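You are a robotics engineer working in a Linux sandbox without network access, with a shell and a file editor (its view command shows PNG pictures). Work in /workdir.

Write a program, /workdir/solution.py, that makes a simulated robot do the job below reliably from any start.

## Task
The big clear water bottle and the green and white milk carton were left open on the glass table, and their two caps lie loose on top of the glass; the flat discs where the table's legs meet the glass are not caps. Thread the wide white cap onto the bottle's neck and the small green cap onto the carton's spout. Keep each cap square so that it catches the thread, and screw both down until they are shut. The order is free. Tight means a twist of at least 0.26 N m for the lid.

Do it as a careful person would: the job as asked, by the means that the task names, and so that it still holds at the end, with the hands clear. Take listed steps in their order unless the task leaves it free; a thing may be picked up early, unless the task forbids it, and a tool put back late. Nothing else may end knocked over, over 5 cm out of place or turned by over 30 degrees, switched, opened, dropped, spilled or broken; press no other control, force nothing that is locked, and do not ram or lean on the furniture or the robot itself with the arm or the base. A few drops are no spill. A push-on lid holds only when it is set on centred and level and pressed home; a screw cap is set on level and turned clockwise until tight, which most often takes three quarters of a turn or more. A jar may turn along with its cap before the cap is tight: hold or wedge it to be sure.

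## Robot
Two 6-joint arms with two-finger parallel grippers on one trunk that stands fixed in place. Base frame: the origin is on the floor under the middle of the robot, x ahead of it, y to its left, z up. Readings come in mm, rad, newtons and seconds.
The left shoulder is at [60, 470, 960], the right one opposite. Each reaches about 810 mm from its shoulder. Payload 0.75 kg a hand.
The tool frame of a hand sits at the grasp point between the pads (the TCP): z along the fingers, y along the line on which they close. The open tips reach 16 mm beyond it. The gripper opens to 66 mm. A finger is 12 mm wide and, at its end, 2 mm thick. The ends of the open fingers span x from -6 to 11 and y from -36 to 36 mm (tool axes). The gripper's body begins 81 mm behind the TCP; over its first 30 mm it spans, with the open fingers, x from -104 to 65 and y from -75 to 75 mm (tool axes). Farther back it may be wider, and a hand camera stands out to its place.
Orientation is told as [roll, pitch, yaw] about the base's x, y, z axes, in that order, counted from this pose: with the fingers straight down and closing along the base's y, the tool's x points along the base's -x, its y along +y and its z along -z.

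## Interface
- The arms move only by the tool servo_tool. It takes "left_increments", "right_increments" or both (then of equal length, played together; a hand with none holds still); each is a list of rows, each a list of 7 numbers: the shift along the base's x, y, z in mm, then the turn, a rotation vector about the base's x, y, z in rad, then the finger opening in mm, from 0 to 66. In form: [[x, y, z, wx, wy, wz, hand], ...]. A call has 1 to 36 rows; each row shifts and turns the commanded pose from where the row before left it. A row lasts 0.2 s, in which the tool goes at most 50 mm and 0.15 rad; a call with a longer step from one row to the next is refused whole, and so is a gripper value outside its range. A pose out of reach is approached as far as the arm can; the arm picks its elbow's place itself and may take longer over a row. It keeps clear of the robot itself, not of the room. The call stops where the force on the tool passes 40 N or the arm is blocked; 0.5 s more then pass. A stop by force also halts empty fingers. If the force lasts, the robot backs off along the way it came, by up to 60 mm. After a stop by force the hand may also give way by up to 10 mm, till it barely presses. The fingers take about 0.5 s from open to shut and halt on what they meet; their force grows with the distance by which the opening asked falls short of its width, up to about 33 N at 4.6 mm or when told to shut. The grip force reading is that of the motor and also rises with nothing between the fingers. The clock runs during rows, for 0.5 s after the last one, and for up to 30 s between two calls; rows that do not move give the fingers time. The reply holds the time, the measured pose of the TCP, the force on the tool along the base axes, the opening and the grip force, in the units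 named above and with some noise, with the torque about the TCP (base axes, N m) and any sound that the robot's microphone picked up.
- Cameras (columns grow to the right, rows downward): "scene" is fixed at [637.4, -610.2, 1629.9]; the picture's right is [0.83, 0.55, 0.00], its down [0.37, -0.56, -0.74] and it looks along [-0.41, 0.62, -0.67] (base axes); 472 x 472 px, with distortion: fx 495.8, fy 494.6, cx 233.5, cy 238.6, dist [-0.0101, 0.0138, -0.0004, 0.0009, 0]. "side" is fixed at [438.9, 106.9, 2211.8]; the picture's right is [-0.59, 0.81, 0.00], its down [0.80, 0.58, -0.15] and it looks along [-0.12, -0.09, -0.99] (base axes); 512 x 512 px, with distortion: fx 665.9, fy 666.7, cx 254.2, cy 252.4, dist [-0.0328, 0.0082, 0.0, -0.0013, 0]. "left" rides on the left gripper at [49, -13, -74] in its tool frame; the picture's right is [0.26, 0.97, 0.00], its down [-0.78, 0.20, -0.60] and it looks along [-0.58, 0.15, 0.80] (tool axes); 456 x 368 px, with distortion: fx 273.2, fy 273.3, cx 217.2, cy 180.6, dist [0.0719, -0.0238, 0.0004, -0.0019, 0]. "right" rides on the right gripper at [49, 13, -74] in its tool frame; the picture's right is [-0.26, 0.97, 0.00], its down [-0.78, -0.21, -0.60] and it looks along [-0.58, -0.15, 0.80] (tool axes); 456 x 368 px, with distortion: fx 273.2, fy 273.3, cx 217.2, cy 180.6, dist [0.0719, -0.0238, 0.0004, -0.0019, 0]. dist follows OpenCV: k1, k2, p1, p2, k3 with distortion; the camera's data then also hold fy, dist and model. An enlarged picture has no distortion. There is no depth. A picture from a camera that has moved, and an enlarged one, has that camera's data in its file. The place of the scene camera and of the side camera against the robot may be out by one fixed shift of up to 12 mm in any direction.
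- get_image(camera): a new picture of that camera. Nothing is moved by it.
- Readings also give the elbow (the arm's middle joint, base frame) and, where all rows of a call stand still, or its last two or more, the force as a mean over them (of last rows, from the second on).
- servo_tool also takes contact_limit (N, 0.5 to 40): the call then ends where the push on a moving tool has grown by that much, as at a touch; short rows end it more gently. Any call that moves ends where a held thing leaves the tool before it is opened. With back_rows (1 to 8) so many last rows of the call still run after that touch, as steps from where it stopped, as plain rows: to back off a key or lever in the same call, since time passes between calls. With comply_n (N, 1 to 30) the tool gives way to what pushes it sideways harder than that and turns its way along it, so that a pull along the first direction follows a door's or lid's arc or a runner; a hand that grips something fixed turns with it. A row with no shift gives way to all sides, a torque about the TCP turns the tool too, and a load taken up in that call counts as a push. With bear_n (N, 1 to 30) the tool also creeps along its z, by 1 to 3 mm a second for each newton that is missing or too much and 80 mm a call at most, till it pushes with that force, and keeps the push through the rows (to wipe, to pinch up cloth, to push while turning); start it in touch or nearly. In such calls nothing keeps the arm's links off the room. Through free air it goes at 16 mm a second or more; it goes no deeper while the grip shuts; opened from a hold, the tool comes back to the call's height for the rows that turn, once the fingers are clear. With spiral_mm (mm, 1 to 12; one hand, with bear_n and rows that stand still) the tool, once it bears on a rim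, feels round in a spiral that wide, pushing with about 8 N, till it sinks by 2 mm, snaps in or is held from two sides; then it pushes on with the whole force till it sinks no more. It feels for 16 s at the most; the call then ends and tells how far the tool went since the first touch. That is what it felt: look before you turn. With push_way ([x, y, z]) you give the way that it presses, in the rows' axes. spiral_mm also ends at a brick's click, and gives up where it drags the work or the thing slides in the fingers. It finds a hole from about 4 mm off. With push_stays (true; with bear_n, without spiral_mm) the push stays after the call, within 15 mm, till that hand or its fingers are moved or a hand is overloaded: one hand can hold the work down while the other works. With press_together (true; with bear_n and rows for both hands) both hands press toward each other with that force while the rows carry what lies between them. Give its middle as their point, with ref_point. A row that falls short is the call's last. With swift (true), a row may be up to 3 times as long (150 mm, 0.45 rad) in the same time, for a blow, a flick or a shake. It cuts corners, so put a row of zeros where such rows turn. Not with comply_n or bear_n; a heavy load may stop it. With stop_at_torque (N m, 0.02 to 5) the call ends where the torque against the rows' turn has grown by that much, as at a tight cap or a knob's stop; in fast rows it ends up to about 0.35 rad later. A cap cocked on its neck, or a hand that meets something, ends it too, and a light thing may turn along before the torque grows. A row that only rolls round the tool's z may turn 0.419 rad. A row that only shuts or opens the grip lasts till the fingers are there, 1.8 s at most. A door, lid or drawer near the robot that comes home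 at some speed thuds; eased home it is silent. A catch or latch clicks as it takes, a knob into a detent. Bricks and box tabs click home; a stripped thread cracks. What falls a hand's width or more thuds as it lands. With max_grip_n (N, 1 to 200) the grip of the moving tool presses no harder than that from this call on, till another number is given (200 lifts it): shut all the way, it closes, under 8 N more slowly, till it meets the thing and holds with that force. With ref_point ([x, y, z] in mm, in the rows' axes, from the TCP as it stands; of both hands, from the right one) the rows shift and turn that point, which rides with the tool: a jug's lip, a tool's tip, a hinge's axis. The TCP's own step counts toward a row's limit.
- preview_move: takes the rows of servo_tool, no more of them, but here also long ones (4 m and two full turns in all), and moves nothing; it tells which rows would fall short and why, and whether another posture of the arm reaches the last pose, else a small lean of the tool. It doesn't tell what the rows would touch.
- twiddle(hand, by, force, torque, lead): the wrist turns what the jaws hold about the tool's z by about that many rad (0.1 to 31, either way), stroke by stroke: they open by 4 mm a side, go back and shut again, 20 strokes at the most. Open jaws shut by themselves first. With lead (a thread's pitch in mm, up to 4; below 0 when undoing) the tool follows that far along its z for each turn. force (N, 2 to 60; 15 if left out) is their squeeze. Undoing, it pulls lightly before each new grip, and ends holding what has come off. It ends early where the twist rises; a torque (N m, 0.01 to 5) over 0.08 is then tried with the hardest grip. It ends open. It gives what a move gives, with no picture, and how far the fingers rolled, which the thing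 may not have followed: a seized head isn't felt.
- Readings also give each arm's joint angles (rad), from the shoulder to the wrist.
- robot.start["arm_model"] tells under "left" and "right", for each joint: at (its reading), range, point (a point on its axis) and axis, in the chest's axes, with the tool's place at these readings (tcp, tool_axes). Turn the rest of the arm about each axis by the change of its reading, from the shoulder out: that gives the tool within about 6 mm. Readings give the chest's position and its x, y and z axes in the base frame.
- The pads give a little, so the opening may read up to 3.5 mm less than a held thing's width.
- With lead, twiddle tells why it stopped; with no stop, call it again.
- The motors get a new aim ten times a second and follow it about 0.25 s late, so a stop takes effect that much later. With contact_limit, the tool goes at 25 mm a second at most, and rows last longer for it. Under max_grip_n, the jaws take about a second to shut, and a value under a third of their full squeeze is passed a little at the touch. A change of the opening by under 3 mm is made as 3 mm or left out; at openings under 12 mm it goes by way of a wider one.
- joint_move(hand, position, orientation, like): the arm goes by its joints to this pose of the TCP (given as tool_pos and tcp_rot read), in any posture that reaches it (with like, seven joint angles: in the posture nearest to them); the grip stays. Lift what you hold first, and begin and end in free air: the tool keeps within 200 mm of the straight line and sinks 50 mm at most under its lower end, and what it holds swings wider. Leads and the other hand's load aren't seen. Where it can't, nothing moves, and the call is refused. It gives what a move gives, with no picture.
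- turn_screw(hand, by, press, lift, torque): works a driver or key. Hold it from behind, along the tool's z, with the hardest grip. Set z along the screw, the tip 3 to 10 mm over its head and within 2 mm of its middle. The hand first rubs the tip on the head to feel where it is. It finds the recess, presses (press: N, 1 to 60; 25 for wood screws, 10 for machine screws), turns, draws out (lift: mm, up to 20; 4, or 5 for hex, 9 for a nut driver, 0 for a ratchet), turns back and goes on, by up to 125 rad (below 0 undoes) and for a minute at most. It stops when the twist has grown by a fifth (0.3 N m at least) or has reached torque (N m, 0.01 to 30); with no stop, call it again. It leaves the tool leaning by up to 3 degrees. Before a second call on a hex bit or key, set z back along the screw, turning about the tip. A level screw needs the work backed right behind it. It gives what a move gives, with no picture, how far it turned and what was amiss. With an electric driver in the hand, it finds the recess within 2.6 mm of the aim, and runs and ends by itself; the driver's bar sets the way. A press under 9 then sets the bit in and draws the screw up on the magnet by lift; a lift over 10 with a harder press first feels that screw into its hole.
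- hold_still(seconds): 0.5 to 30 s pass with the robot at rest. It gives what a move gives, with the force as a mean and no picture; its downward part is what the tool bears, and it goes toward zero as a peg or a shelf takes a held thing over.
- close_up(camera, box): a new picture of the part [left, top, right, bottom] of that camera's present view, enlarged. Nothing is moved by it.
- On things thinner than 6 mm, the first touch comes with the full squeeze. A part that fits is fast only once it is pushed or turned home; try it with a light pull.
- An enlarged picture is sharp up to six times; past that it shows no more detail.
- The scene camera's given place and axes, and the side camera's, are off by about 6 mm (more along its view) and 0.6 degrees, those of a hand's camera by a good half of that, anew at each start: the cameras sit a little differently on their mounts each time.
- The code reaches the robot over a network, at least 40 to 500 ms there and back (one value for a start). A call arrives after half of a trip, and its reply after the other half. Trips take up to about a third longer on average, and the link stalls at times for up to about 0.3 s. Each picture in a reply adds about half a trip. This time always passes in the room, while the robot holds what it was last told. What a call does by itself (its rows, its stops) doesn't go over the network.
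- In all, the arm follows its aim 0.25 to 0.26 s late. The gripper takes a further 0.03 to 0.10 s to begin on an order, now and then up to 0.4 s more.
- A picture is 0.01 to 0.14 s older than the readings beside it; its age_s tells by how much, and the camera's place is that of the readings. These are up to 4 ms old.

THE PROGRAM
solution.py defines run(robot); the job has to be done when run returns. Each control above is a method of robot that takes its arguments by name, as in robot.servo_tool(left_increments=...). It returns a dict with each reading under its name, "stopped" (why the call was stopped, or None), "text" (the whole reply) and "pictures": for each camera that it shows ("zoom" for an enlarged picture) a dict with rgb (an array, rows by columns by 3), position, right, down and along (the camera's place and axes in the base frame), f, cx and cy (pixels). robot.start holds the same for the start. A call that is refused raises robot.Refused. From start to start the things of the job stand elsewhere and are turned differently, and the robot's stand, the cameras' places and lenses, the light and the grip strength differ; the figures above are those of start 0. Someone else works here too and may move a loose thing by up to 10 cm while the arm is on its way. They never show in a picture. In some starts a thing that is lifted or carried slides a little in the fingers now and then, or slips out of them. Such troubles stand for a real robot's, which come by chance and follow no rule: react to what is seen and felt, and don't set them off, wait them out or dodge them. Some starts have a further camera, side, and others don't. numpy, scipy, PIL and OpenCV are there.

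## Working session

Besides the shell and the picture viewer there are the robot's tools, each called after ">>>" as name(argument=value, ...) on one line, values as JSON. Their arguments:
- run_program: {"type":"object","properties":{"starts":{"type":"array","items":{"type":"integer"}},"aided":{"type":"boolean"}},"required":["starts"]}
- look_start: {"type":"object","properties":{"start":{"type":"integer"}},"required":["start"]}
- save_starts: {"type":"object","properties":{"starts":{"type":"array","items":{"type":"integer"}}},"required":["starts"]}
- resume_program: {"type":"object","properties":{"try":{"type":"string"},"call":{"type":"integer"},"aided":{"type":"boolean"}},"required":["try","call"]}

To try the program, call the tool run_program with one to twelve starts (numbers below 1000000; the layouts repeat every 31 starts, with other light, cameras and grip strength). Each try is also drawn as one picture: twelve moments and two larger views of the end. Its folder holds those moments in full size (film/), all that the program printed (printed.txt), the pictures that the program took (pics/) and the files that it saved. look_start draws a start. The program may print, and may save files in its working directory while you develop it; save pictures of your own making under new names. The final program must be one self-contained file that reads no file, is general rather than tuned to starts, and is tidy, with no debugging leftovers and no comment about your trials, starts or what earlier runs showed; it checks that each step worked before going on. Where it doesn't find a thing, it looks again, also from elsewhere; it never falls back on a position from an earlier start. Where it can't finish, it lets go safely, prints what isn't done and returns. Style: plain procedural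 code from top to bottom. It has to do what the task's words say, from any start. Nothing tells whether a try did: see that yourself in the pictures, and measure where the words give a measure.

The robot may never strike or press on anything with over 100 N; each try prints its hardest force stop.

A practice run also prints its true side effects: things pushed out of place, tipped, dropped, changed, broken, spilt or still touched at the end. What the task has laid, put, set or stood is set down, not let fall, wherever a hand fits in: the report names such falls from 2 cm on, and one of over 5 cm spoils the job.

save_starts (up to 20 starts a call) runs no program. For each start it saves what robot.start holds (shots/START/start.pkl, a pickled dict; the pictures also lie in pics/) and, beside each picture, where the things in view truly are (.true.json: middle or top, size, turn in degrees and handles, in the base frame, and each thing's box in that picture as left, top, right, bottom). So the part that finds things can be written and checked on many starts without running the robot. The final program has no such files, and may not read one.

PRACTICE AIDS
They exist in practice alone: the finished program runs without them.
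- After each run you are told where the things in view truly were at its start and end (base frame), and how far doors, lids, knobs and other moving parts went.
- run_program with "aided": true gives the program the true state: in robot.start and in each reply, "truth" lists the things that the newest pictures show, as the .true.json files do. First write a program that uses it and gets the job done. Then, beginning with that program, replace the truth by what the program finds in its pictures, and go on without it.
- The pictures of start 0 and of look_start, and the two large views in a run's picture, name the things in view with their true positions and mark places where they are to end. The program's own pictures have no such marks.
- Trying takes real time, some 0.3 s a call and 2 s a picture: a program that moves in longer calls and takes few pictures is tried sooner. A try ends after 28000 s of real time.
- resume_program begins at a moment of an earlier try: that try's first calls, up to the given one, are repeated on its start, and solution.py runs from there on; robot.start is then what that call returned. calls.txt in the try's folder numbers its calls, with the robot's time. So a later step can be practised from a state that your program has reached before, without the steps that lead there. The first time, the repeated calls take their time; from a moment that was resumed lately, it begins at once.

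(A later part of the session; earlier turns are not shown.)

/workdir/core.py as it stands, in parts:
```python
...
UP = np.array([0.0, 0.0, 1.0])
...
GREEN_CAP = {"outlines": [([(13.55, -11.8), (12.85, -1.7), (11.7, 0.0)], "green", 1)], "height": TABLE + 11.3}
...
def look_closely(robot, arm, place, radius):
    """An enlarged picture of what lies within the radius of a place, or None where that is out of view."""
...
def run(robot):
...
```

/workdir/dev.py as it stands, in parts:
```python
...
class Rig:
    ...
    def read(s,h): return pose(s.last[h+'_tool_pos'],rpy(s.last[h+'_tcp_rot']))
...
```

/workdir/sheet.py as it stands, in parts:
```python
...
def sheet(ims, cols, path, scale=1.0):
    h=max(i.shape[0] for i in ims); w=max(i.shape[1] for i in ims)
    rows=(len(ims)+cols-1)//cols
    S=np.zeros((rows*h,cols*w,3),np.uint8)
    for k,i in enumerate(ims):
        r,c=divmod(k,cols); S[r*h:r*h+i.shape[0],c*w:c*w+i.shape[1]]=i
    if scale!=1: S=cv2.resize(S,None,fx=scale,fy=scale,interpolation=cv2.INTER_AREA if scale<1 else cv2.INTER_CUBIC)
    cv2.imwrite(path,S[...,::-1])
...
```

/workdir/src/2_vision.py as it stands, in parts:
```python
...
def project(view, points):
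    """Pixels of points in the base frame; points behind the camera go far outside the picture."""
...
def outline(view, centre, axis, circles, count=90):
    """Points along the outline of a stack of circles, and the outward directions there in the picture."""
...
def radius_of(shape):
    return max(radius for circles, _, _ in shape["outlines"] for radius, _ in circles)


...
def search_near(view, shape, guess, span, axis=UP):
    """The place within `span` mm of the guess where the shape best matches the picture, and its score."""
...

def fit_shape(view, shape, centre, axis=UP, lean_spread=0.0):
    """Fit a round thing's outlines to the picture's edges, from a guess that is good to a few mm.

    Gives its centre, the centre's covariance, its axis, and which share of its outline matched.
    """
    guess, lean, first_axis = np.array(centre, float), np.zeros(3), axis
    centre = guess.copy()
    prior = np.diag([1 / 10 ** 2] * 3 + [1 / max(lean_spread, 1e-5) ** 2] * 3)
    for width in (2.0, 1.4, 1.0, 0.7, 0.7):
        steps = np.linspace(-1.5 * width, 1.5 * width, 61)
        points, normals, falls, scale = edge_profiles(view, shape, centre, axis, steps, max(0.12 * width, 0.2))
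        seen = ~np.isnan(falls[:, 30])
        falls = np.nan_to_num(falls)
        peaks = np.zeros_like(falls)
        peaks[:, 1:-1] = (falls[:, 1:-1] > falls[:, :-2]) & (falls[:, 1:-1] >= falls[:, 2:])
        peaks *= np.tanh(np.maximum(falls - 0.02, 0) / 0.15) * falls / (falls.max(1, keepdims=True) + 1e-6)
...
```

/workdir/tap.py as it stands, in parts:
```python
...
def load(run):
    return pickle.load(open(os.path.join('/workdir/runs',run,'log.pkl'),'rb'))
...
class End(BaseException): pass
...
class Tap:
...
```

```bash
cd /workdir && cat src/6_plan.py src/7_caps.py src/8_screw.py src/9_run.py; cat hooks.py tap.py dev_solution.py build.sh
```

```text
# ---------------------------------------------------------------- planning

def bodies(*jobs):
    """Upright cylinders (x, y, radius, top) that cover the vessels of these jobs."""
    return [(*job["place"][:2], radius, top) for job in jobs for radius, top in job["body"]]


def seated_top(job, neck):
    """Where the cap's top is when the cap has dropped over this neck."""
    return neck + UP * (job["rim"] - job["sink"] + job["cap_height"])


def grip_pose(job, top, azimuth, lean):
    """The tool's pose that pinches a level cap with its top here, as low as the fingertips may go."""
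    hang = (FINGERTIPS - job["pinch"]) * np.cos(lean) + 6 * abs(np.sin(lean))
    tool = tool_pose(top - UP * (job["cap_height"] - job["tip_gap"] - hang), azimuth, lean)
    return shifted(tool, -job["pinch"] * tool[:3, 2])


def backed_off(tool, distance=BACK_OFF):
    return shifted(tool, -distance * tool[:3, 2])


def pick_room(arm, job, top, azimuth, lean, obstacles):
    """The least clearance on the way down to a cap on the table."""
    grip = grip_pose(job, top, azimuth, lean)
    hover = backed_off(grip)
    way = [grip] + [at_height(hover, height) for height in np.linspace(hover[2, 3], ABOVE_CAPS, 6)]
    return min(room_at(arm, tool, obstacles, job["opening"]) for tool in way)


def stroke_range(arm, job, tops, lean, obstacles):
    """The widest range of azimuths, first and last, through which the hand can turn a cap at these places clockwise."""
    azimuths = bearing(arm, tops[0]) + np.arange(180, -181, -5) * DEG
    free = [all(room_at(arm, grip_pose(job, top, azimuth, lean), obstacles, job["opening"]) > 8 for top in tops) for azimuth in azimuths]
    changes = np.flatnonzero(np.diff(np.r_[0, free, 0])).reshape(-1, 2)
    if not len(changes):
        return 0.0, 0.0
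    first, last = changes[np.argmax(changes[:, 1] - changes[:, 0])]
    return azimuths[first], azimuths[last - 1]


def seating_range(arm, job, lean, obstacles):
    """The stroke range for a cap that comes from above the mouth down onto the neck."""
    top = seated_top(job, job["place"])
    return stroke_range(arm, job, [top, top + UP * (job["sink"] + 12)], lean, obstacles)


def plan_pick(arm, job, top, other):
    """The best way to take the cap so that it can be set on the neck: its merit, azimuth and lean."""
    best = (-np.inf, 0.0, 0.0)
    for lean in np.array([0, -10, 15, -20, 20, 25, 30, 35, 40, 45, 50]) * DEG:
        first, last = seating_range(arm, job, lean, bodies(other))
        if first - last < 55 * DEG:
            continue
        azimuths = np.arange(0, 360, 10) * DEG
        rooms = np.array([pick_room(arm, job, top, azimuth, lean, bodies(job, other)) for azimuth in azimuths])
        rooms = np.where(np.isfinite(np.roll(rooms, 1) + np.roll(rooms, -1)), rooms, rooms - 10)
        merit = min(rooms.max(), 18) - abs(lean) / DEG / 5 - 5 * (lean != 0) - 8 * (first - last < CAUGHT)
        best = max(best, (merit, azimuths[rooms.argmax()], lean))
    return best


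def plan_spot(arm, job, top, other):
    """The shortest clear shift of the vessel after which the upright hand reaches its cap with a well bent elbow."""
    radius = job["body"][0][0]
    things = [(other["place"], other["body"][0][0])] + [(cap, other["cap_width"] / 2) for cap in other["cap_places"][:1]]
    best = (-np.inf, np.zeros(3))
    for distance in range(0, 170, 5):
        for way in np.arange(0, 360, 10) * DEG:
            shift = distance * np.array([np.cos(way), np.sin(way), 0.0])
            elbow = readings_at(arm, grip_pose(job, top + shift, 0.0, 0.0))[2]
            gaps = [np.linalg.norm((np.linspace(top, top + shift, 6) - place)[:, :2], axis=1) - radius - size for place, size in things]
            if all(gap.min() >= min(gap[0] - 1, 20) for gap in gaps) and top[0] + shift[0] - radius >= min(TABLE_FRONT, top[0] - radius):
                best = max(best, (min(elbow, EASY_ELBOW) - distance / 2000 - 0.12 * (distance > 0), shift), key=lambda choice: choice[0])
    return best[1]


# ---------------------------------------------------------------- taking a cap and setting it on

def along_ray(fit, height):
    """Where the ray from the camera through a fitted centre meets this height."""
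    camera = fit["view"]["pose"][:3, 3]
    return camera + (fit["centre"] - camera) * (height - camera[2]) / (fit["centre"][2] - camera[2])


def held_top(arm):
    return carried(true_tool(arm), arm["held"]["centre"])


def cap_pose(arm, top, azimuth, lean):
    """The tool's pose that holds the cap level with its top here."""
    turn = tool_pose(top, azimuth, lean)[:3, :3]
    turn = rotation(np.cross(turn @ arm["held"]["axis"], UP)) @ turn
    return pose(top - turn @ arm["held"]["centre"], turn)


def see_held(robot, arm):
    """Check the held cap in a picture, and note where it lies in the fingers.

    The first picture is taken while the cap still stands at its known height, which gives the scale for the later ones.
    """
    held = arm["held"]
    view = look_closely(robot, arm, held_top(arm) - 5 * UP, 1.25 * radius_of(held["shape"]) + 12)
    tool = true_tool(arm, view["angles"])
    top, axis = carried(tool, held["centre"]), tool[:3, :3] @ held["axis"]
    fit = fit_shape(view, held["shape"], search_near(view, held["shape"], top, 7, axis)[0], axis, 0.04)
    if fit["match"] < 0.45 or abs(arm["width"] - 2 * radius_of(held["shape"])) > 4.5:
        raise Trouble("the cap is not in the fingers")
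    camera = view["pose"][:3, 3]
    ray, first = fit["centre"] - camera, "scale" not in held
    if first:
        held["scale"] = np.clip((top[2] - camera[2]) / ray[2], 0.98, 1.02)
    turned = not first and np.linalg.norm(np.cross(fit["axis"], axis)) > 3 * DEG
    if first or turned or np.linalg.norm(np.cross(top - camera, ray)) > 0.6 * np.linalg.norm(ray):
        held["centre"] = carried(np.linalg.inv(tool), camera + held["scale"] * ray)
    if turned:
        held["axis"] = fit["axis"] @ tool[:3, :3]


def shut_on(robot, arm, job, top):
    """Shut the fingers on the level cap whose top is here."""
    set_opening(robot, arm, 0.0)
    tool = np.linalg.inv(true_tool(arm))
    arm["held"] = {"shape": job["cap"], "centre": carried(tool, top) * [1, 0, 1], "axis": tool[:3, :3] @ UP}
    see_held(robot, arm)


def let_go(robot, arm, job):
    arm["held"] = None
    set_opening(robot, arm, job["opening"])


def hover_over_cap(robot, arm, job, other, guess):
    """Come down before a loose cap, measuring it on the way; gives its top, azimuth and lean, or None where it is no cap."""
    cap, arm["opening"] = new_mark(job["cap"], guess), job["opening"]
    merit, azimuth, lean = plan_pick(arm, job, guess, other)
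    if not np.isfinite(merit):
        return None
    travel(robot, arm, at_height(backed_off(grip_pose(job, guess, azimuth, lean)), ABOVE_CAPS), bodies(job, other))
    look(robot, arm)
    sight(robot, arm, cap, 25)
    for _ in range(3):
        expected = cap["place"]
        move(robot, arm, backed_off(grip_pose(job, expected, azimuth, lean)))
        look(robot, arm)
        fit = sight(robot, arm, cap, 10 if cap["sightings"] else 25)
        if fit is None:
            return None
        if np.linalg.norm(cap["place"] - expected) < 5:
            break
    return along_ray(fit, cap["place"][2]), azimuth, lean


def fetch_cap(robot, arm, job, other):
    """Take the cap from the table and lift it; gives the lean of the grip."""
    found = next(filter(None, (hover_over_cap(robot, arm, job, other, guess) for guess in job["cap_places"])), None)
    if found is None:
        raise Trouble("the cap was not found")
    top, azimuth, lean = found
    grip = grip_pose(job, top, azimuth, lean)
    move(robot, arm, backed_off(grip, 14), 8)
    settle(robot, arm, backed_off(grip, 10), 1.0, 3.0)
    move(robot, arm, shifted(grip, 2 * UP), 4)
    settle(robot, arm, grip, 0.6, 0.8)
    shut_on(robot, arm, job, top)
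    move(robot, arm, shifted(true_tool(arm), 15 * UP), 8)
    see_held(robot, arm)
    return lean


def seat_cap(robot, arm, job, other, lean):
    """Bring the held cap over the mouth and let it drop on, level; gives the range of azimuths for the first stroke."""
    first, last = seating_range(arm, job, lean, bodies(other))
    for _ in range(3):
        view_pose = sighting_pose(job["place"] + job["rim"] / 3 * UP, first, lean)
        if room_at(arm, view_pose, bodies(job, other), arm["width"]) < 8:
            view_pose = sighting_pose(job["place"] + job["rim"] / 3 * UP, (first + last) / 2, lean)
        travel(robot, arm, view_pose, bodies(job, other))
        see_held(robot, arm)
        fit = measure(robot, arm, job["neck"], job["place"], 10)
        if fit is None:
            raise Trouble("the neck is not where it was")
        job["place"] = along_ray(fit, job["place"][2])
        on_rim = seated_top(job, job["place"]) + job["sink"] * UP
        move(robot, arm, cap_pose(arm, on_rim + 9 * UP, first, lean), 10)
        for offset in FEELERS:
            aim = on_rim + np.r_[offset, 0.0]
            settle(robot, arm, cap_pose(arm, aim + 2.5 * UP, first, lean), 0.6, 1.2)
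            move(robot, arm, cap_pose(arm, aim - 6 * UP, first, lean), 3)
            for _ in range(3):
                if 3 < on_rim[2] - held_top(arm)[2] < job["sink"] - 2.5:
                    start, goal = true_tool(arm), cap_pose(arm, aim - job["sink"] * UP, first, lean)
                    follow(robot, arm, straight_line(arm, start, goal, 5), LIGHT_PRESS)
            if on_rim[2] - held_top(arm)[2] > job["sink"] - 2.5:
                return first, last
            move(robot, arm, cap_pose(arm, aim + 3 * UP, first, lean), 3)
        move(robot, arm, cap_pose(arm, on_rim + 12 * UP, first, lean), 5)
    raise Trouble("the cap does not drop onto the neck")


# ---------------------------------------------------------------- screwing

def azimuth_of(arm, near):
    """The azimuth of the hand, by the line on which its fingers close, within half a turn of `near`."""
    closing = true_tool(arm)[:3, 1]
    return near + (np.arctan2(-closing[0], closing[1]) - near + np.pi) % (2 * np.pi) - np.pi


def wrist_torque(arm):
    """The clockwise torque that the upright hand's roll motor gives, its own friction included."""
    return -arm["moment"] @ true_tool(arm)[:3, 2]


def turn_cap(robot, arm, job, top, start, end, lean):
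    """Turn the held cap about its own axis from one azimuth to the other, pressing lightly."""
    steps = int(abs(end - start) / (45 * DEG if lean == 0 else 20 * DEG)) + 1
    for goal in np.linspace(start, end, steps + 1)[1:]:
        before, here = azimuth_of(arm, goal), np.r_[top[:2], held_top(arm)[2]]
        azimuths = np.linspace(before, goal, int(abs(goal - before) / (7 * DEG if lean == 0 else 4 * DEG)) + 2)[1:]
        follow(robot, arm, [readings_at(arm, cap_pose(arm, here, azimuth, lean)) for azimuth in azimuths], LIGHT_PRESS, 1)
        job["turned"] += before - azimuth_of(arm, goal)


def regrip(robot, arm, job, top, azimuth, lean):
    """Swing the open fingers round the cap on the neck to this azimuth and lean, centre them and shut them; gives its top."""
    start = azimuth_of(arm, bearing(arm, top))
    tool = true_tool(arm)
    start_lean = np.arctan2(tool[:2, 2] @ [np.cos(start), np.sin(start)], -tool[2, 2])
    if arm["held"]:
        follow(robot, arm, [arm["angles"]], 1.0, 1)
        let_go(robot, arm, job)
    count = int(max(abs(azimuth - start), abs(lean - start_lean)) / (6 * DEG)) + 2
    swing = np.linspace((start, start_lean), (azimuth, lean), count)
    follow(robot, arm, [readings_at(arm, grip_pose(job, top + (job["rise"] + 3) * UP, *way)) for way in swing])
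    fit = measure(robot, arm, job["cap"], top, 7)
    if fit is None:
        raise Trouble("the cap is not on the neck")
    top = (fit["centre"] + along_ray(fit, top[2])) / 2
    settle(robot, arm, grip_pose(job, top + job["rise"] * UP, azimuth, lean), 0.8, 1.0)
    shut_on(robot, arm, job, top)
    return held_top(arm)


def carry_vessel(robot, arm, job, top, goal, start, end, lean):
    """Lift the vessel by its cap just off the glass, bring the cap's top to the goal and the hand to the end azimuth, set it down."""
    lift = UP * (3 + min(np.linalg.norm(goal - top) / 10, 5))
    move(robot, arm, cap_pose(arm, top + lift, start, lean), 3)
    settle(robot, arm, cap_pose(arm, top + lift, start, lean), 3.0, 2.0)
    parts = np.linspace(0, 1, int(max(np.linalg.norm(goal - top) / 10, abs(end - start) / (5 * DEG))) + 2)[1:]
    follow(robot, arm, [readings_at(arm, cap_pose(arm, top + lift + part * (goal - top), start + part * (end - start), lean))
                        for part in parts])
    job["place"] = job["place"] + (goal - top) * [1, 1, 0]
    job["turned"] += start - end
    settle(robot, arm, cap_pose(arm, goal + lift, end, lean), 1.5, 3.0)
    follow(robot, arm, straight_line(arm, true_tool(arm), cap_pose(arm, goal, end, lean), 2), 3.0)
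    return held_top(arm)


def wring(robot, arm, job, top, press):
    """Press the vessel hard onto the glass and roll the upright hand till the cap is tight or the vessel has turned far along."""
    anchor, strongest = arm["angles"], 0.0
    for _ in range(25):
        angles = np.where([1, 0, 0, 1, 0, 0], anchor, arm["angles"])
        if held_top(arm)[2] > top[2] + 3:
            move(robot, arm, shifted(true_tool(arm), (top[2] - held_top(arm)[2]) * UP), 3)
        load = min(arm["press"] + press / 2, press)
        roll = np.clip(THREAD - job["turned"], 7 * DEG, 20 * DEG) if arm["press"] == press else 0.0
        before = arm["angles"][5]
        send(robot, arm, rows_through(arm, [angles + np.eye(6)[5] * roll * part for part in (0.5, 1)], load, 1), load)
        job["turned"] += arm["angles"][5] - before
        strongest = max(strongest, wrist_torque(arm) if roll else 0.0)
        if strongest >= TIGHT_READING or job["turned"] > THREAD + 45 * DEG or arm["angles"][5] > HIGHEST[5] - 7 * DEG:
            break
    return strongest


def screw_down(robot, arm, job, other, first, last, lean):
    """Turn the seated cap till it is tight, and leave the vessel where and as it stood."""
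    top, job["turned"] = held_top(arm), 0.0
    turn_cap(robot, arm, job, top, first, max(last, first - FREE_RUN), lean)
    while job["turned"] < CAUGHT:
        top = regrip(robot, arm, job, held_top(arm), first, lean)
        turn_cap(robot, arm, job, top, first, last, lean)
    job["cap_places"] = []
    home = top = held_top(arm)
    shift = plan_spot(arm, job, top, other)
    if shift.any():
        middle = (first + last) / 2
        top = regrip(robot, arm, job, top, middle, lean)
        top = carry_vessel(robot, arm, job, top, top + shift, middle, middle, lean)
    upright = stroke_range(arm, job, [top], 0.0, bodies(other))[0]
    if job["turned"] < FREE_RUN - 15 * DEG:
        top = regrip(robot, arm, job, top, upright, 0.0)
        turn_cap(robot, arm, job, top, upright, upright - FREE_RUN + job["turned"], 0.0)
    top = regrip(robot, arm, job, held_top(arm), bearing(arm, top) + 40 * DEG, 0.0)
    for press in HARD_PRESSES:
        strongest = wring(robot, arm, job, top, press)
        azimuth = azimuth_of(arm, bearing(arm, top))
        if job["turned"] > THREAD + 10 * DEG:
            top = carry_vessel(robot, arm, job, top, top, azimuth, azimuth + job["turned"] - THREAD, 0.0)
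        if strongest >= TIGHT_READING:
            break
    if shift.any():
        top = regrip(robot, arm, job, top, middle, lean)
        top = carry_vessel(robot, arm, job, top, np.r_[home[:2], top[2]], middle, middle, lean)
    follow(robot, arm, [arm["angles"]], 1.0, 1)
    let_go(robot, arm, job)
    move(robot, arm, backed_off(true_tool(arm)), 10)
    return strongest


# ---------------------------------------------------------------- the job

def find_things(robot, arm, jobs):
    """Overlook the table and note where the necks stand and where the loose caps may lie."""
    views = survey(robot, arm, bodies(*[job for job in jobs if job["place"] is not None]))
    for job in jobs:
        job["place"] = search_table(views, job["neck"], job["neck"]["height"])[0][0]
        job["cap_places"] = [place for place, _ in search_table(views, job["cap"], job["cap"]["height"])]


def close_vessel(robot, arms, job, other):
    arm = max(arms, key=lambda arm: plan_pick(arm, job, job["cap_places"][0], other)[0])
    for idle in arms:
        if idle is not arm:
            park(robot, idle, bodies(job, other))
    if len(arm["views"]) < 3:
        survey(robot, arm, bodies(job, other))
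    job["place"] = study_neck(robot, arm, job["neck"], job["place"], bodies(job, other))["place"]
    lean = fetch_cap(robot, arm, job, other)
    first, last = seat_cap(robot, arm, job, other, lean)
    return screw_down(robot, arm, job, other, first, last, lean)


def run(robot):
    arms = [make_arm(robot.start, name) for name in ("left", "right")]
    for arm in arms:
        arm["views"].append({"angles": arm["lens"]["angles"], "edges": straight_edges(arm["lens"])})
    jobs = [dict(job, place=None) for job in (CARTON, BOTTLE)]
    park(robot, arms[1], [])
    find_things(robot, arms[0], jobs)
    for job, other in (jobs, jobs[::-1]):
        print(job["name"], close_vessel(robot, arms, job, other))
    for arm in arms:
        park(robot, arm, bodies(*jobs))
"""Development only: prints what the steps of core do."""
import core, numpy as np, cv2, time
from core import *
def hook(R,verbose=True,shots=None):
    def wrap(name,after=None,before=None):
        f=getattr(core,name); f=getattr(f,'plain',f)
        def g(*a,**k):
            if before: before(*a,**k)
            n=R.n; t=time.process_time(); r=f(*a,**k)
            if after: after(r,R.n-n,time.process_time()-t,*a,**k)
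            return r
        g.plain=f; setattr(core,name,g)
    def say(*a): print(f'[{R.n}|{R.state["time_s"]:.0f}]',*a)
    def names(job): return ('gc','carton') if job['cap'] is GREEN_CAP else ('wc','bottle')
    zero={}
    def rel(job):
        c,v=names(job)
        if c not in R.truth or v not in R.truth: return ''
        a=R.truth[v]['yaw']-R.truth[c]['yaw']; zero.setdefault(c,a)
        return f"rel {(a-zero[c]+20)%360-20:.0f} turned {job.get('turned',0)/DEG:.0f} "+R.tr(c,v)
    def settle(r,n,t,robot,arm,goal,*a,**k):
        T=true_tool(arm)
        if verbose or not r: say('settle',r,n,T[:3,3]-goal[:3,3],turn_between(goal,T)/DEG)
    wrap('settle',settle)
    last={}
    def fit(r,n,t,view,shape,*a,**k):
        last['fit']=r
        if shots is not None:
            im=view['rgb'].copy(); im[view['free']<0.5]//=2
            for circles,_,_ in shape['outlines']:
                for p in project(view,outline(view,r['centre'],r['axis'],circles,40)[0]): cv2.circle(im,tuple((p*16).astype(int)),20,(255,0,0),-1,cv2.LINE_AA,4)
            cv2.putText(im,f"{R.n} m{r['match']:.2f} s{r['seen']:.2f}",(3,26),0,0.9,(255,255,0),2); shots.append((R.n,cv2.resize(im,None,fx=.5,fy=.5,interpolation=cv2.INTER_AREA)))
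    wrap('fit_shape',fit)
    def measure(r,n,t,robot,arm,shape,guess,span,*a,**k):
        f=last.pop('fit',None)
        say('measure',round(shape['height']),'ok' if r else 'NO',*([f['centre'].round(1),(f['centre']-guess).round(1),'m%.2f s%.2f'%(f['match'],f['seen'])] if f else []))
    wrap('measure',measure)
    def held(r,n,t,robot,arm):
        f=last.pop('fit'); h=arm['held']; say('held',h['centre'].round(1),h['axis'],'scale %.3f'%h.get('scale',0),'fit',(f['centre']-held_top(arm)).round(1),(f['axis'][:2]/DEG).round(1),'m%.2f'%f['match'],arm['width'])
    wrap('see_held',held)
    cur={}
    def send(r,n,t,robot,arm,rows,press=0,**k):
        snd=[l for l in R.last['text'].split('\n') if 'sound' in l]
        if r or snd: say('STOP' if r else '',(r or '')[:90],snd)
        if press and arm['held']: say('  press',press,held_top(arm).round(1),arm['force'],'t6 %.2f'%wrist_torque(arm),rel(cur['job']))
    wrap('send',send)
    def down(r,n,t,robot,arm,goal,step=25):
        if step==3 and arm['held']: say('  move',(held_top(arm)-seated_top(cur['job'],cur['job']['place'])).round(1),R.tr(*names(cur['job'])))
    wrap('move',down)
    wrap('study_neck',lambda r,n,t,robot,arm,*a:say('neck',r['place'],'err',(arm['error'][:9]/DEG).round(1),arm['error'][9:].round(1)))
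    wrap('plan_pick',lambda r,n,t,arm,*a:say('plan',arm['name'],round(r[0],1),round(r[1]/DEG),round(r[2]/DEG)))
    wrap('find_things',lambda r,n,t,robot,arm,jobs:say('found',[(j['place'].round(),[p[:2].round().tolist() for p in j['cap_places']]) for j in jobs],R.tr('gc','carton','wc','bottle')))
    wrap('close_vessel',None,lambda robot,arms,job,other:cur.update(job=job))
    def seated(r,n,t,robot,arm,job,*a): zero.pop(names(job)[0],None); say('SEATED',rel(job))
    wrap('seat_cap',seated)
    for nm in ('regrip','carry_vessel','wring','fetch_cap'):
        wrap(nm,lambda r,n,t,robot,arm,job,*a,nm=nm:say(nm.upper(),np.round(r,2),rel(job)))
    return say,wrap
"""Development only: records the calls of a try, replays them on a resume or offline, prints true states."""
import pickle, os, cv2, numpy as np, copy
np.set_printoptions(precision=2,suppress=True,linewidth=200)
def load(run):
    return pickle.load(open(os.path.join('/workdir/runs',run,'log.pkl'),'rb'))
def full(reply):
    r=dict(reply); r['pictures']={k:(p if 'rgb' in p else dict(p,rgb=cv2.imdecode(p['png'],1))) for k,p in reply.get('pictures',{}).items()}
    return r
class End(BaseException): pass
class Refused(Exception): pass
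class Tap:
    def __init__(s,robot=None,replay=None,calls=None):
        s.r=robot; s.old=load(replay) if replay else None
        s.n=0; s.upto=(calls if calls is not None else len(s.old)-1) if replay else 0
        s.start=s.old[0][2] if replay else robot.start
        s.log=[('start',{},s.start)]; s.last=s.start; s.state=s.start
        s.Refused=robot.Refused if robot else Refused; s.truth={}; s.note(s.start)
    def note(s,r):
        for t in r.get('truth',[]):
            n={'big water bottle':'bottle','milk carton':'carton'}.get(t['name']) or (('wc' if max(t['size'])>38 else 'gc') if t['name']=='lid' else None)
            if n: s.truth[n]=t
    def tr(s,*names):
        return ' '.join(f"{n}{[round(x) for x in t['centre']]} y{t['yaw']:.0f} t{t['tilt']:.0f}" for n in names for t in [s.truth.get(n)] if t)
    def __getattr__(s,name):
        def call(**kw):
            s.n+=1
            if s.n<=s.upto:
                m,k,r=s.old[s.n]
                if m!=name: raise End(f'replay differs at {s.n}: {m} was called, now {name}')
                s.log.append((m,k,r)); r=full(r)
            elif s.r is None: raise End('end of log')
            else:
                r=getattr(s.r,name)(**kw); lean=dict(r)
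                lean['pictures']={k:{**{a:b for a,b in p.items() if a!='rgb'},'png':cv2.imencode('.png',p['rgb'])[1]} for k,p in r.get('pictures',{}).items()}
                s.log.append((name,kw,lean))
            s.last=r; s.note(r)
            if 'left_tool_pos' in r: s.state=r
            return r
        return call
    def save(s):
        if s.r is not None: pickle.dump(s.log,open('log.pkl','wb'))
import sys; sys.path.insert(0,'/workdir')
from tap import *
import core as C
from hooks import hook
from sheet import sheet
def run(robot):
    R=Tap(robot); shots=[]; hook(R,False,shots)
    try: C.run(R)
    finally: R.save(); sheet([s[1] for s in shots],8,'fits.png')
#!/bin/bash
cd /workdir; cat src/[0-9]_*.py > core.py
```

View /workdir/runs/032_start0/fits.png

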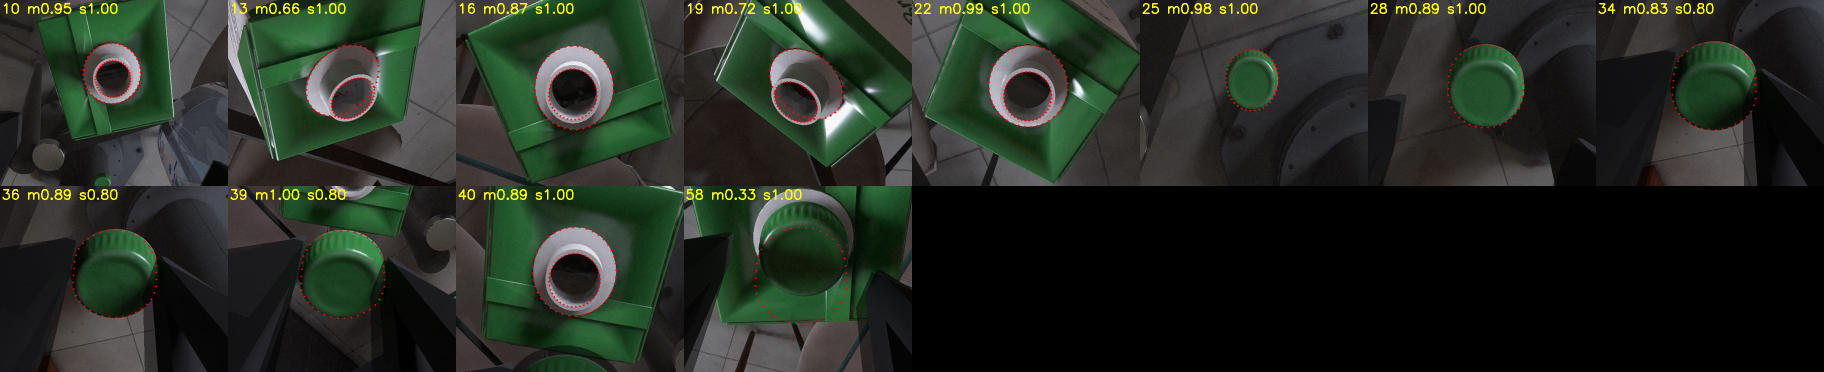

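```bash
cd /workdir && cat runs/032_start0/printed.txt | cut -c1-250; ls runs/032_start0/pics | tail -5; ls runs; ls *.py old
```

```text
[7|16] found [(array([468., 184., 983.]), [[282.0, 88.0], [610.0, 192.0], [546.0, 234.0]]), (array([ 420.,  -10., 1011.]), [[302.0, -148.0], [276.0, 176.0], [586.0, 224.0]])] gc[290, 100, 755] y-90 t0 carton[476, 197, 866] y40 t0 bottle[430, 0, 894] 
[7|16] plan left 18.0 150 0
[7|16] plan right -inf 0 0
[10|25] measure 983 ok [467.1 186.7 978.8] [-0.9  2.7 -3.9] m0.95 s1.00
[13|30] measure 983 ok [469.9 187.3 982.8] [ 2.1 -1.5  0.6] m0.66 s1.00
[16|36] measure 983 ok [469.8 189.9 982.3] [ 0.   0.7 -0.1] m0.87 s1.00
[19|42] measure 983 ok [471.  189.9 982.7] [1.4 0.4 0.4] m0.72 s1.00
[22|45] measure 983 ok [468.3 188.9 982.3] [-0.3  0.3 -0.2] m0.99 s1.00
[22|45] neck [468.35 188.83 982.54] err [ 1.2 -0.3  0.  -5.2  1.3  1.5  0.2 -0.2  0. ] [ 2.3  0.2 -1. ]
[22|45] plan left 18.0 150 0
[25|53] measure 761 ok [282.2  92.9 761. ] [ 0.2  4.9 -0.3] m0.98 s1.00
[28|57] measure 761 ok [281.8  93.6 759.1] [-0.4  0.7 -2.1] m0.89 s1.00
[34|64] held [0.5 1.1 5.8] [-0. -0. -1.] scale 0.980 fit [-1.1  2.2 -1.9] [-0.4 -0.3] m0.83 26.2
[36|65] held [0.5 1.1 5.8] [-0. -0. -1.] scale 0.980 fit [-0.8  2.1 -1.8] [-1.1  1.1] m0.89 26.2
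[36|65] FETCH_CAP 0.0 rel 0 turned 0 gc[294, 96, 777] y-90 t1 carton[476, 197, 866] y40 t0
[39|78] held [0.5 1.1 5.8] [-0. -0. -1.] scale 0.980 fit [-0.5  1.6 -1.2] [-0.7 -0.3] m1.00 26.2
[40|78] measure 983 ok [468.2 188.9 983.5] [-0.2  0.   1. ] m0.89 s1.00
[48|89]   move [-1.7 -0.8  1.2] gc[475, 198, 984] y-115 t0 carton[475, 198, 867] y40 t0
[48|89] SEATED rel 0 turned 0 gc[475, 198, 984] y-115 t0 carton[475, 198, 867] y40 t0
[49|91]   press 5.0 [466.4 189.3 989.4] [-4.6  2.8  5.9] t6 0.08 rel 36 turned 0 gc[475, 198, 984] y-152 t0 carton[475, 198, 867] y39 t0
[50|93]   press 5.0 [466.4 189.  989.1] [-8.5  6.2  3. ] t6 0.14 rel 72 turned 37 gc[475, 197, 983] y170 t0 carton[475, 197, 867] y37 t0
[51|95]   press 5.0 [466.8 188.  988.6] [-0.7  1.5  9.4] t6 0.12 rel 108 turned 75 gc[475, 196, 983] y132 t0 carton[475, 195, 867] y35 t0
[52|97]   press 5.0 [465.5 188.4 988.8] [ 0.7  0.5 -5.2] t6 0.04 rel 136 turned 112 gc[473, 196, 983] y94 t1 carton[471, 195, 867] y25 t1
[53|100]   press 5.0 [465.8 186.2 988.3] [11.5 -9.4 24. ] t6 0.14 rel 171 turned 150 gc[472, 194, 982] y57 t1 carton[470, 194, 867] y23 t1
[54|102]   press 5.0 [468.7 188.4 988.2] [-4.9  3.6  1.9] t6 0.04 rel 207 turned 187 gc[475, 197, 982] y20 t2 carton[472, 196, 867] y22 t2
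[55|103]   press 1.0 [469.1 188.  988.2] [-0.4  0.3  5.7] t6 0.04 rel 207 turned 225 gc[475, 196, 982] y20 t2 carton[472, 195, 867] y22 t2
[58|109] measure 761 NO [465.3 187.8 995.1] [-3.4 -0.6  6.9] m0.33 s1.00
Traceback (most recent call last):
  File "solution.py", line 8, in run
    try: C.run(R)
         ~~~~~^^^
  File "/workdir/core.py", line 1044, in run
    print(job["name"], close_vessel(robot, arms, job, other))
                       ~~~~~~~~~~~~^^^^^^^^^^^^^^^^^^^^^^^^^
  File "/workdir/hooks.py", line 9, in g
    n=R.n; t=time.process_time(); r=f(*a,**k)
                                    ~^^^^^^^^
  File "/workdir/core.py", line 1033, in close_vessel
    return screw_down(robot, arm, job, other, first, last, lean)
  File "/workdir/core.py", line 996, in screw_down
    top = regrip(robot, arm, job, held_top(arm), bearing(arm, top) + 40 * DEG, 0.0)
  File "/workdir/hooks.py", line 9, in g
    n=R.n; t=time.process_time(); r=f(*a,**k)
                                    ~^^^^^^^^
  File "/workdir/core.py", line 938, in regrip
    raise Trouble("the cap is not on the neck")
core.Trouble: the cap is not on the neck
049_zoom.png
050_zoom.json
050_zoom.png
074_zoom.json
074_zoom.png
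003_start0
004_start3
005_start3
006_start3
007_start3
008_start1
008_start15
008_start3
010_start0
011_start1
011_start12
011_start18
011_start2
011_start26
011_start27
011_start29
011_start30
011_start5
011_start6
011_start8
012_start3
013_start3
014_start13
014_start15
014_start3
015_start3
016_start3
017_start15
018_start3
019_start3
020_start3
021_start3
022_start3
023_start3
024_start3
025_start3
026_start0
027_start0
028_start0
029_start0
030_start3
031_start0
032_start0
attfit.py
attfit2.py
ba.py
cal0.py
calls.py
comp.py
comp2.py
comp3.py
core.py
cover.py
cover2.py
det.py
dev.py
dev_solution.py
fm.py
ft.py
geo.py
geo2.py
hooks.py
jerr.py
jtau.py
kin.py
layouts.py
lines.py
pics.py
plan0.py
plan1.py
ps.py
sc1.py
sc2.py
sheet.py
solution.py
tab.py
tap.py
walk.py
wk.py
wk2.py
wk3.py
zs.py

old:
6_job_v1.py
core_v0.py
e_pick_green.py
e_press1.py
e_press2.py
e_press3.py
e_white1.py
e_white2.py
```

View /workdir/runs/032_start0/pics/074_zoom.png

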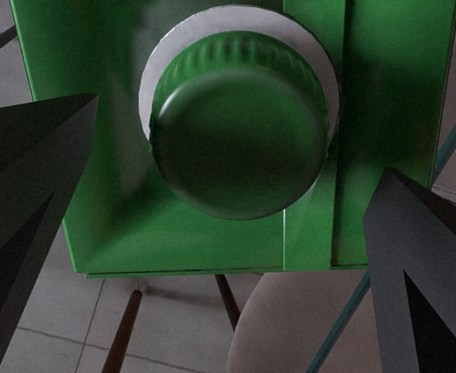

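```bash
cd /workdir && cat calls.py; cat old/e_press3.py; cat runs/025_start3/printed.txt | cut -c1-220 | tail -80
```

```text
from tap import *
import sys
from core import *
log=load(sys.argv[1]); a,b=int(sys.argv[2]),int(sys.argv[3]); arms={h:make_arm(log[0][2],h) for h in('left','right')}
for n,(m,k,r) in enumerate(log):
    if m!='servo_tool': 
        if a<=n<=b: print(n,m)
        continue
    h='left' if 'left_increments' in k else 'right'; rows=np.array(k[h+'_increments']); q0=arms[h]['angles']; take_readings(arms[h],r)
    if a<=n<=b: print(n,h[0],len(rows),rows[:,:3].sum(0),np.array(r[h+'_tool_pos']),'dq',((arms[h]['angles']-q0)*1000).round(1),'F',np.array(r[h+'_force']),'M',np.array(r[h+'_moment']),r[h+'_width'],(r['stopped'] or '')[:60],{x:y for x,y in k.items() if 'incr' not in x} or '')
import sys; sys.path.insert(0,'/workdir')
from tap import *
import core as C
from core import *
from hooks import hook
def prog(R,shots):
    say,_=hook(R,False,shots); job=CARTON
    arm=make_arm(R.start,'left'); arm['error'][:]=pickle.load(open('/workdir/err20.pkl','rb'))
    while R.n<R.upto: r=getattr(R,R.old[R.n+1][0])()
    take_readings(arm,R.state); arm['opening']=0
    arm['held']={'shape':job['cap'],'centre':np.array([-1.5,0.6,5.6]),'axis':np.array([0,0,-1.])}
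    say(fit_held(R,arm))
    top=held_top(arm)
    def show(tag,st):
        T=forward(arm,arm['angles'])[0]; U=true_tool(arm); x=-U[:3,0]
        say(tag,'j6 %.1f'%(arm['angles'][5]/DEG),held_top(arm)-top,'tilt',U[:2,2]/DEG,arm['force'],'t6 %.2f'%(-arm['moment']@T[:3,2]),arm['width'],R.tr('gc','carton'),(R.truth['carton']['yaw']-R.truth['gc']['yaw']+171)%360,(st or '')[:80],[l for l in R.last['text'].split('\n') if 'sound' in l] or '')
        return np.arctan2(x[1],x[0])
    az=show('',None)
    follow(R,arm,[arm['angles']],rest=1); set_opening(R,arm,45)
    C.settle(R,arm,shifted(grip_pose(job,top,az+60*DEG,0),2.5*UP),0.5,0.7); set_opening(R,arm,0)
    tool=np.linalg.inv(true_tool(arm)); arm['held']={'shape':job['cap'],'centre':carried(tool,top),'axis':tool[:3,:3]@UP}; say(arm['held']['centre'],fit_held(R,arm)); show('shut',None)
    q=arm['angles'].copy()
    def go(da,press):
        q[1]=arm['angles'][1]; q[2]=arm['angles'][2]; q[4]=arm['angles'][4]; q[5]=arm['angles'][5]
        path=[q+np.eye(6)[5]*da*DEG*k for k in (0.5,1)]
        show(press,send(R,arm,rows_through(arm,path,press,1),press))
    go(0,10); go(0,20); go(0,20)
    for k in range(9): go(7,20)
    go(0,24)
    for k in range(3): go(7,24)
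    go(0,0); R.get_image(camera='left')
def run(robot):
    R=Tap(robot,'025_start3',67); shots=[]
    try: prog(R,shots)
    finally: R.save()
[8|21] {'gc': array([290. ,  96. , 761.3]), 'wc': array([ 312. , -138. ,  778.2]), 'b': array([ 430. ,   -4. , 1010.6]), 'c': array([468. , 142. , 982.7])}
[11|27] measure 983 ok [466.43 143.37 980.96] [-1.57  1.37 -1.74] m0.99 s1.00
[14|32] measure 983 ok [461.29 140.72 981.87] [-4.57 -2.52 -0.61] m0.74 s1.00
[17|39] measure 983 ok [463.76 141.39 982.23] [-1.32 -1.74 -0.2 ] m0.87 s1.00
[20|45] measure 983 ok [464.14 142.69 980.73] [-1.14 -0.64 -1.91] m0.78 s1.00
[23|48] measure 983 ok [466.77 143.97 982.74] [-0.02 -0.13  0.45] m0.96 s1.00
[23|48] neck [466.88 144.07 982.22] err [ 1.    0.12 -0.04 -3.1   0.34  0.13 -0.2   0.15  0.  ] [-2.96  2.51 -2.18]
[23|48] plan left 18.0 260 0 0.8s
[26|53] measure 761 ok [290.04  96.52 763.39] [0.04 0.52 2.09] m0.89 s1.00
[29|57] measure 761 ok [288.1   95.61 760.55] [-1.53 -0.99 -1.49] m1.00 s1.00
[29|57] cap [288.51  96.03 761.3 ] gc[290, 100, 755] y-90 t0
[31|60] settle True 1 [-0.02 -0.83  2.12] [-0.71 -0.35 -0.2 ]
[34|64] settle True 2 [-0.08  0.2   0.03] [0.49 0.24 0.32]
[35|65] held [ 0.03 -0.    5.73] [ 0.01 -0.01 -1.  ] 26.3 [288.63  95.93 767.03] gc[291, 100, 756] y-90 t0
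[36|65] inhand [-1.52  0.62  5.56] [ 0.01  0.   -1.  ] 0.9324324324324325 0.8222222222222222 [0.24 0.34 0.5 ]
[38|67] inhand [-1.5   0.61  5.56] [ 0.01  0.   -1.  ] 0.9305555555555556 0.8 [0.24 0.34 0.5 ]
[38|67] range 126.28560122340473 -203.71439877659526
[41|76] inhand [-2.2   0.7   6.93] [ 0. -0. -1.] 0.8933333333333333 0.8333333333333334 [0.25 0.38 0.52]
[43|76] measure 983 ok [465.52 144.96 981.77] [-1.03  0.91 -0.16] m0.86 s0.80
[43|76] neck [466.57 144.78 981.89] gc[444, 132, 1056] y101 t3 carton[467, 146, 866] y-35 t0
[53|95] [0.04 0.09 3.34] -> [ 0.02  0.66 -1.16] [ 17.7 -15.   19.2] gc[467, 147, 988] y136 t0 carton[467, 146, 867] y-35 t0
[58|102] [ 0.42 -0.04  1.66] -> [ 0.47 -0.35 -5.21] [ 23.3 -20.    8.9] gc[467, 147, 984] y136 t0 carton[467, 147, 867] y-35 t0
[59|109] 4 -165.2 [-0.53 -0.07 -5.54] tilt [-0.11  0.04] [-7.6  7.6  4.6] t6 -0.03 [-0.42 -0.22 -0.05] 26.3  gc[466, 147, 984] y136 t0 carton[466, 147, 866] y-35 t0 
        dq [ -1.23  -8.88  16.56   1.14 -11.12   0.29]
[60|111] 4 -135.5 [-0.24  0.28 -5.81] tilt [-0.18 -0.08] [ 0.1 -0.5 11.8] t6 0.06 [ 0.22 -0.02  0.07] 26.3  gc[466, 147, 984] y106 t0 carton[466, 147, 867] y-35 t0 
        dq [ -1.01  -9.9   19.26  -1.2  -13.15  -3.9 ]
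[61|112] 4 -105.4 [ 0.57  0.57 -6.19] tilt [-0.4  -0.04] [-8.5  7.1  6.4] t6 0.03 [ 0.2  -0.15  0.03] 26.3  gc[467, 147, 983] y76 t1 carton[467, 147, 867] y-35 t0 
        dq [-0.15 -6.82 15.16 -3.06 -8.73 -1.9 ]
[62|114] 4 -75.1 [ 1.86 -0.   -6.33] tilt [-0.73 -0.29] [-11.9   9.8   2.8] t6 0.06 [-0.25 -0.39  0.04] 26.3  gc[468, 146, 983] y45 t1 carton[467, 147, 867] y-35 t0 
        dq [ 2.67 -1.89  7.   -9.99 -3.73  3.35]
[63|116] 4 -45.1 [ 2.   -0.49 -6.5 ] tilt [-1.26 -0.05] [-19.6  16.   -2.3] t6 0.05 [-0.78 -0.43  0.02] 26.3  gc[467, 146, 983] y16 t1 carton[467, 146, 867] y-35 t0 
        dq [  3.34   6.63  -7.3  -12.58  12.     3.44]
[64|117] 4 -15.2 [ 1.65 -1.   -6.97] tilt [-1.66  0.06] [ 0.1 -0.3  9.4] t6 0.03 [-0.12  0.32  0.04] 26.3  gc[467, 146, 983] y-13 t1 carton[467, 146, 867] y-36 t0 
        dq [  4.23  10.36 -12.2  -15.35  19.73   0.11]
[65|119] 4 14.7 [ 1.5  -1.26 -7.3 ] tilt [-1.71  0.35] [-16.5  12.5   1.8] t6 0.06 [-0.41  0.01  0.06] 26.3  gc[466, 146, 982] y-43 t1 carton[467, 147, 867] y-37 t0 
        dq [  3.8   13.05 -15.8  -11.92  24.49  -1.05]
[66|120] 4 44.7 [ 1.19 -1.06 -7.7 ] tilt [-1.5   0.91] [-17.2  15.1   1.7] t6 0.03 [-0.36  0.04  0.03] 26.3  gc[466, 147, 982] y-74 t1 carton[467, 146, 867] y-39 t0 
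        dq [  1.45  15.22 -18.26  -2.04  28.11  -0.85]
[67|122] 4 74.5 [ 0.9  -0.98 -8.02] tilt [-1.11  1.39] [ 1.3  0.3 10.7] t6 0.03 [0.3  0.46 0.07] 26.3  gc[467, 147, 981] y-104 t1 carton[467, 147, 867] y-39 t0 
        dq [ -1.75  16.15 -18.83   8.77  27.59  -5.22]
[68|123] 10 74.7 [ 1.   -1.08 -8.12] tilt [-0.99  1.34] [-6.1  6.1 15.2] t6 0.05 [0.15 0.25 0.07] 26.3  gc[467, 147, 981] y-104 t1 carton[467, 146, 867] y-39 t0 
        dq [ -2.01  14.51 -15.61   9.37  23.86  -1.52]
[69|125] 15 74.9 [ 1.71 -1.49 -8.61] tilt [-0.92  1.19] [-0.2 -0.1 22.9] t6 0.07 [0.2  0.16 0.08] 26.3  gc[467, 146, 981] y-105 t0 carton[467, 146, 866] y-39 t0 
        dq [ -1.23  15.72 -16.14   8.02  20.5    2.06]
[70|126] 18 74.9 [ 1.71 -1.39 -8.71] tilt [-0.92  1.19] [ 4.  -3.7 31.3] t6 -0.08 [ 0.16  0.37 -0.05] 26.3  gc[467, 146, 981] y-105 t0 carton[467, 146, 866] y-39 t0 
        dq [ -1.09  15.32 -15.11   8.01  19.86   2.17]
[71|127] 18 82.1 [ 2.13 -1.57 -8.32] tilt [-0.71  1.09] [-0.7  0.1  1.7] t6 -0.04 [ 0.    0.07 -0.04] 26.3 stopped in row 2 (left hand):  gc[468, 146, 981] y-113 t0 carton[468, 146, 867] y-39 t0 
        dq [ -1.06  14.53 -15.05   9.07  16.72 -10.53]
[72|129] 18 90.1 [ 0.81 -1.54 -8.5 ] tilt [-0.72  0.37] [ 1.9 -0.3 13.1] t6 0.16 [ 0.09 -0.12  0.16] 26.3  gc[467, 146, 981] y-121 t0 carton[467, 146, 866] y-40 t0 
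        dq [  1.48   1.43   8.52  -0.87  -1.49 -11.32]
[73|130] 18 98.1 [-0.42 -1.58 -8.68] tilt [-0.79  0.29] [ 2.8 -2.9 14.2] t6 0.18 [ 0.14 -0.11  0.18] 26.3  gc[466, 146, 981] y-129 t0 carton[466, 146, 867] y-43 t0 
        dq [  0.81  -2.3   15.64  -2.7   -4.8  -12.11]
[74|131] 18 105.9 [-0.83 -1.17 -8.77] tilt [-0.91  0.38] [-4.1  2.  10.9] t6 0.26 [-0.11 -0.29  0.24] 26.3  gc[465, 147, 981] y-137 t0 carton[465, 147, 866] y-47 t0 
        dq [  1.09  -1.41  14.42  -2.91  -1.85 -15.58]
[75|132] 18 113.4 [-1.1  -0.74 -8.86] tilt [-0.99  0.41] [-1.7  1.5 12.5] t6 0.30 [0.09 0.1  0.31] 26.3  gc[465, 147, 981] y-145 t0 carton[465, 147, 866] y-51 t0 
        dq [  1.54  -1.37  14.68  -3.24  -0.76 -23.87]
[76|133] 18 121.6 [-0.88  0.51 -8.73] tilt [-1.15  0.43] [-4.5  3.9  8.9] t6 0.28 [-0.01 -0.03  0.28] 26.3  gc[466, 148, 981] y-153 t0 carton[466, 148, 866] y-59 t0 
        dq [  4.24  -0.71  13.16  -4.75   2.53 -19.84]
[77|134] 18 130.0 [-0.84  1.22 -8.71] tilt [-1.4   0.63] [-11.2  11.1   6.1] t6 0.23 [ 0.09 -0.25  0.22] 26.3  gc[466, 149, 981] y-161 t0 carton[466, 149, 866] y-67 t0 
        dq [  5.22   4.31   4.44  -4.69  11.78 -13.13]
[78|135] 0 130.8 [-1.04  0.7  -8.38] tilt [-1.37  0.38] [  1.1   0.5 -11.4] t6 0.08 [ 0.16 -0.1   0.08] 26.3  gc[466, 148, 981] y-162 t1 carton[465, 148, 867] y-68 t0 
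        dq [ 5.43  2.08  7.2  -7.84  8.19  0.78]
```

```bash
cd /workdir && cat sheet.py && python - <<'E'
import re
p='src/2_vision.py'; s=open(p).read()
s=s.replace('''def fit_shape(view, shape, centre, axis=UP, lean_spread=0.0):''','''def fit_shape(view, shape, centre, axis=UP, lean_spread=1e-5, height_spread=10.0):''')
s=s.replace('''    prior = np.diag([1 / 10 ** 2] * 3 + [1 / max(lean_spread, 1e-5) ** 2] * 3)''','''    prior = np.diag(np.array([10.0, 10.0, height_spread] + [lean_spread] * 3) ** -2)''')
open(p,'w').write(s)
E
./build.sh; cat > t_cap.py <<'E'
from tap import *
import core as C
from core import *
from sheet import sheet
R=Tap(None,'032_start0')
keep={}
f0=C.measure
def m(robot,arm,shape,guess,span):
    if R.n>=57:
        keep['view']=look_closely(robot, arm, guess - 5 * UP, 1.25 * radius_of(shape) + span + 5); keep['guess']=guess; keep['arm']=arm; raise End()
    return f0(robot,arm,shape,guess,span)
C.measure=m
try: C.run(R)
except End as e: print(e)
pickle.dump(keep,open('keep.pkl','wb'))
E
python t_cap.py; cat > t_cap2.py <<'E'
from tap import *
from core import *
from sheet import sheet
k=pickle.load(open('keep.pkl','rb')); v=k['view']; g=k['guess']; ims=[]
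for h in (-13,-14,-15,-16):
  for hs in (10,1):
    sh={"outlines":[([(16.15,h)],"white",1),(GREEN_CAP["outlines"][0][0],"green",1)]}
    c,s=search_near(v,sh,g,9); cam=v['pose'][:3,3]
    if hs==1: c=cam+(c-cam)*(g[2]-cam[2])/(c[2]-cam[2])
    r=fit_shape(v,sh,c,height_spread=hs); print(h,hs,round(s,2),c-g,r['centre']-g,r['match'],r['seen'])
    im=v['rgb'].copy()
    for circles,_,_ in sh['outlines']:
        for p in project(v,outline(v,r['centre'],r['axis'],circles,40)[0]): cv2.circle(im,tuple((p*16).astype(int)),20,(255,0,0),-1,cv2.LINE_AA,4)
    ims.append(im)
sheet(ims,4,'t.png')
E
python t_cap2.py
```

```text
import sys, pickle, numpy as np, cv2
def sheet(ims, cols, path, scale=1.0):
    h=max(i.shape[0] for i in ims); w=max(i.shape[1] for i in ims)
    rows=(len(ims)+cols-1)//cols
    S=np.zeros((rows*h,cols*w,3),np.uint8)
    for k,i in enumerate(ims):
        r,c=divmod(k,cols); S[r*h:r*h+i.shape[0],c*w:c*w+i.shape[1]]=i
    if scale!=1: S=cv2.resize(S,None,fx=scale,fy=scale,interpolation=cv2.INTER_AREA if scale<1 else cv2.INTER_CUBIC)
    cv2.imwrite(path,S[...,::-1])
if __name__=='__main__':
    cam=sys.argv[1]; a,b=int(sys.argv[2]),int(sys.argv[3])
    ims=[]
    for i in range(a,b):
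        s=pickle.load(open(f'shots/{i}/start.pkl','rb'))
        if cam in s['pictures']:
            im=s['pictures'][cam]['rgb'].copy()
            cv2.putText(im,str(i),(5,20),0,0.7,(255,255,0),2)
            ims.append(im)
    sheet(ims,4,f'v/{cam}_{a}.png')

-13 10 0.62 [-7.88 -1.25 -3.07] [-8.44 -1.72 -2.05] 0.49444444444444446 1.0
-13 1 0.62 [-9.36 -1.81  0.  ] [-8.62 -1.74 -1.09] 0.5111111111111111 1.0
-14 10 0.62 [-7.88 -1.25 -3.07] [-8.27 -1.6  -0.8 ] 0.5888888888888889 1.0
-14 1 0.62 [-9.36 -1.81  0.  ] [-8.31 -1.62 -0.47] 0.5888888888888889 1.0
-15 10 0.6 [-7.88 -1.25 -3.07] [-8.36 -1.65 -0.05] 0.6166666666666667 1.0
-15 1 0.6 [-9.36 -1.81  0.  ] [-8.36 -1.66 -0.04] 0.6166666666666667 1.0
-16 10 0.58 [-6.75 -0.86 -4.98] [-8.35 -1.67  0.37] 0.6055555555555555 1.0
-16 1 0.58 [-9.16 -1.77  0.  ] [-8.31 -1.66  0.17] 0.6055555555555555 1.0
```

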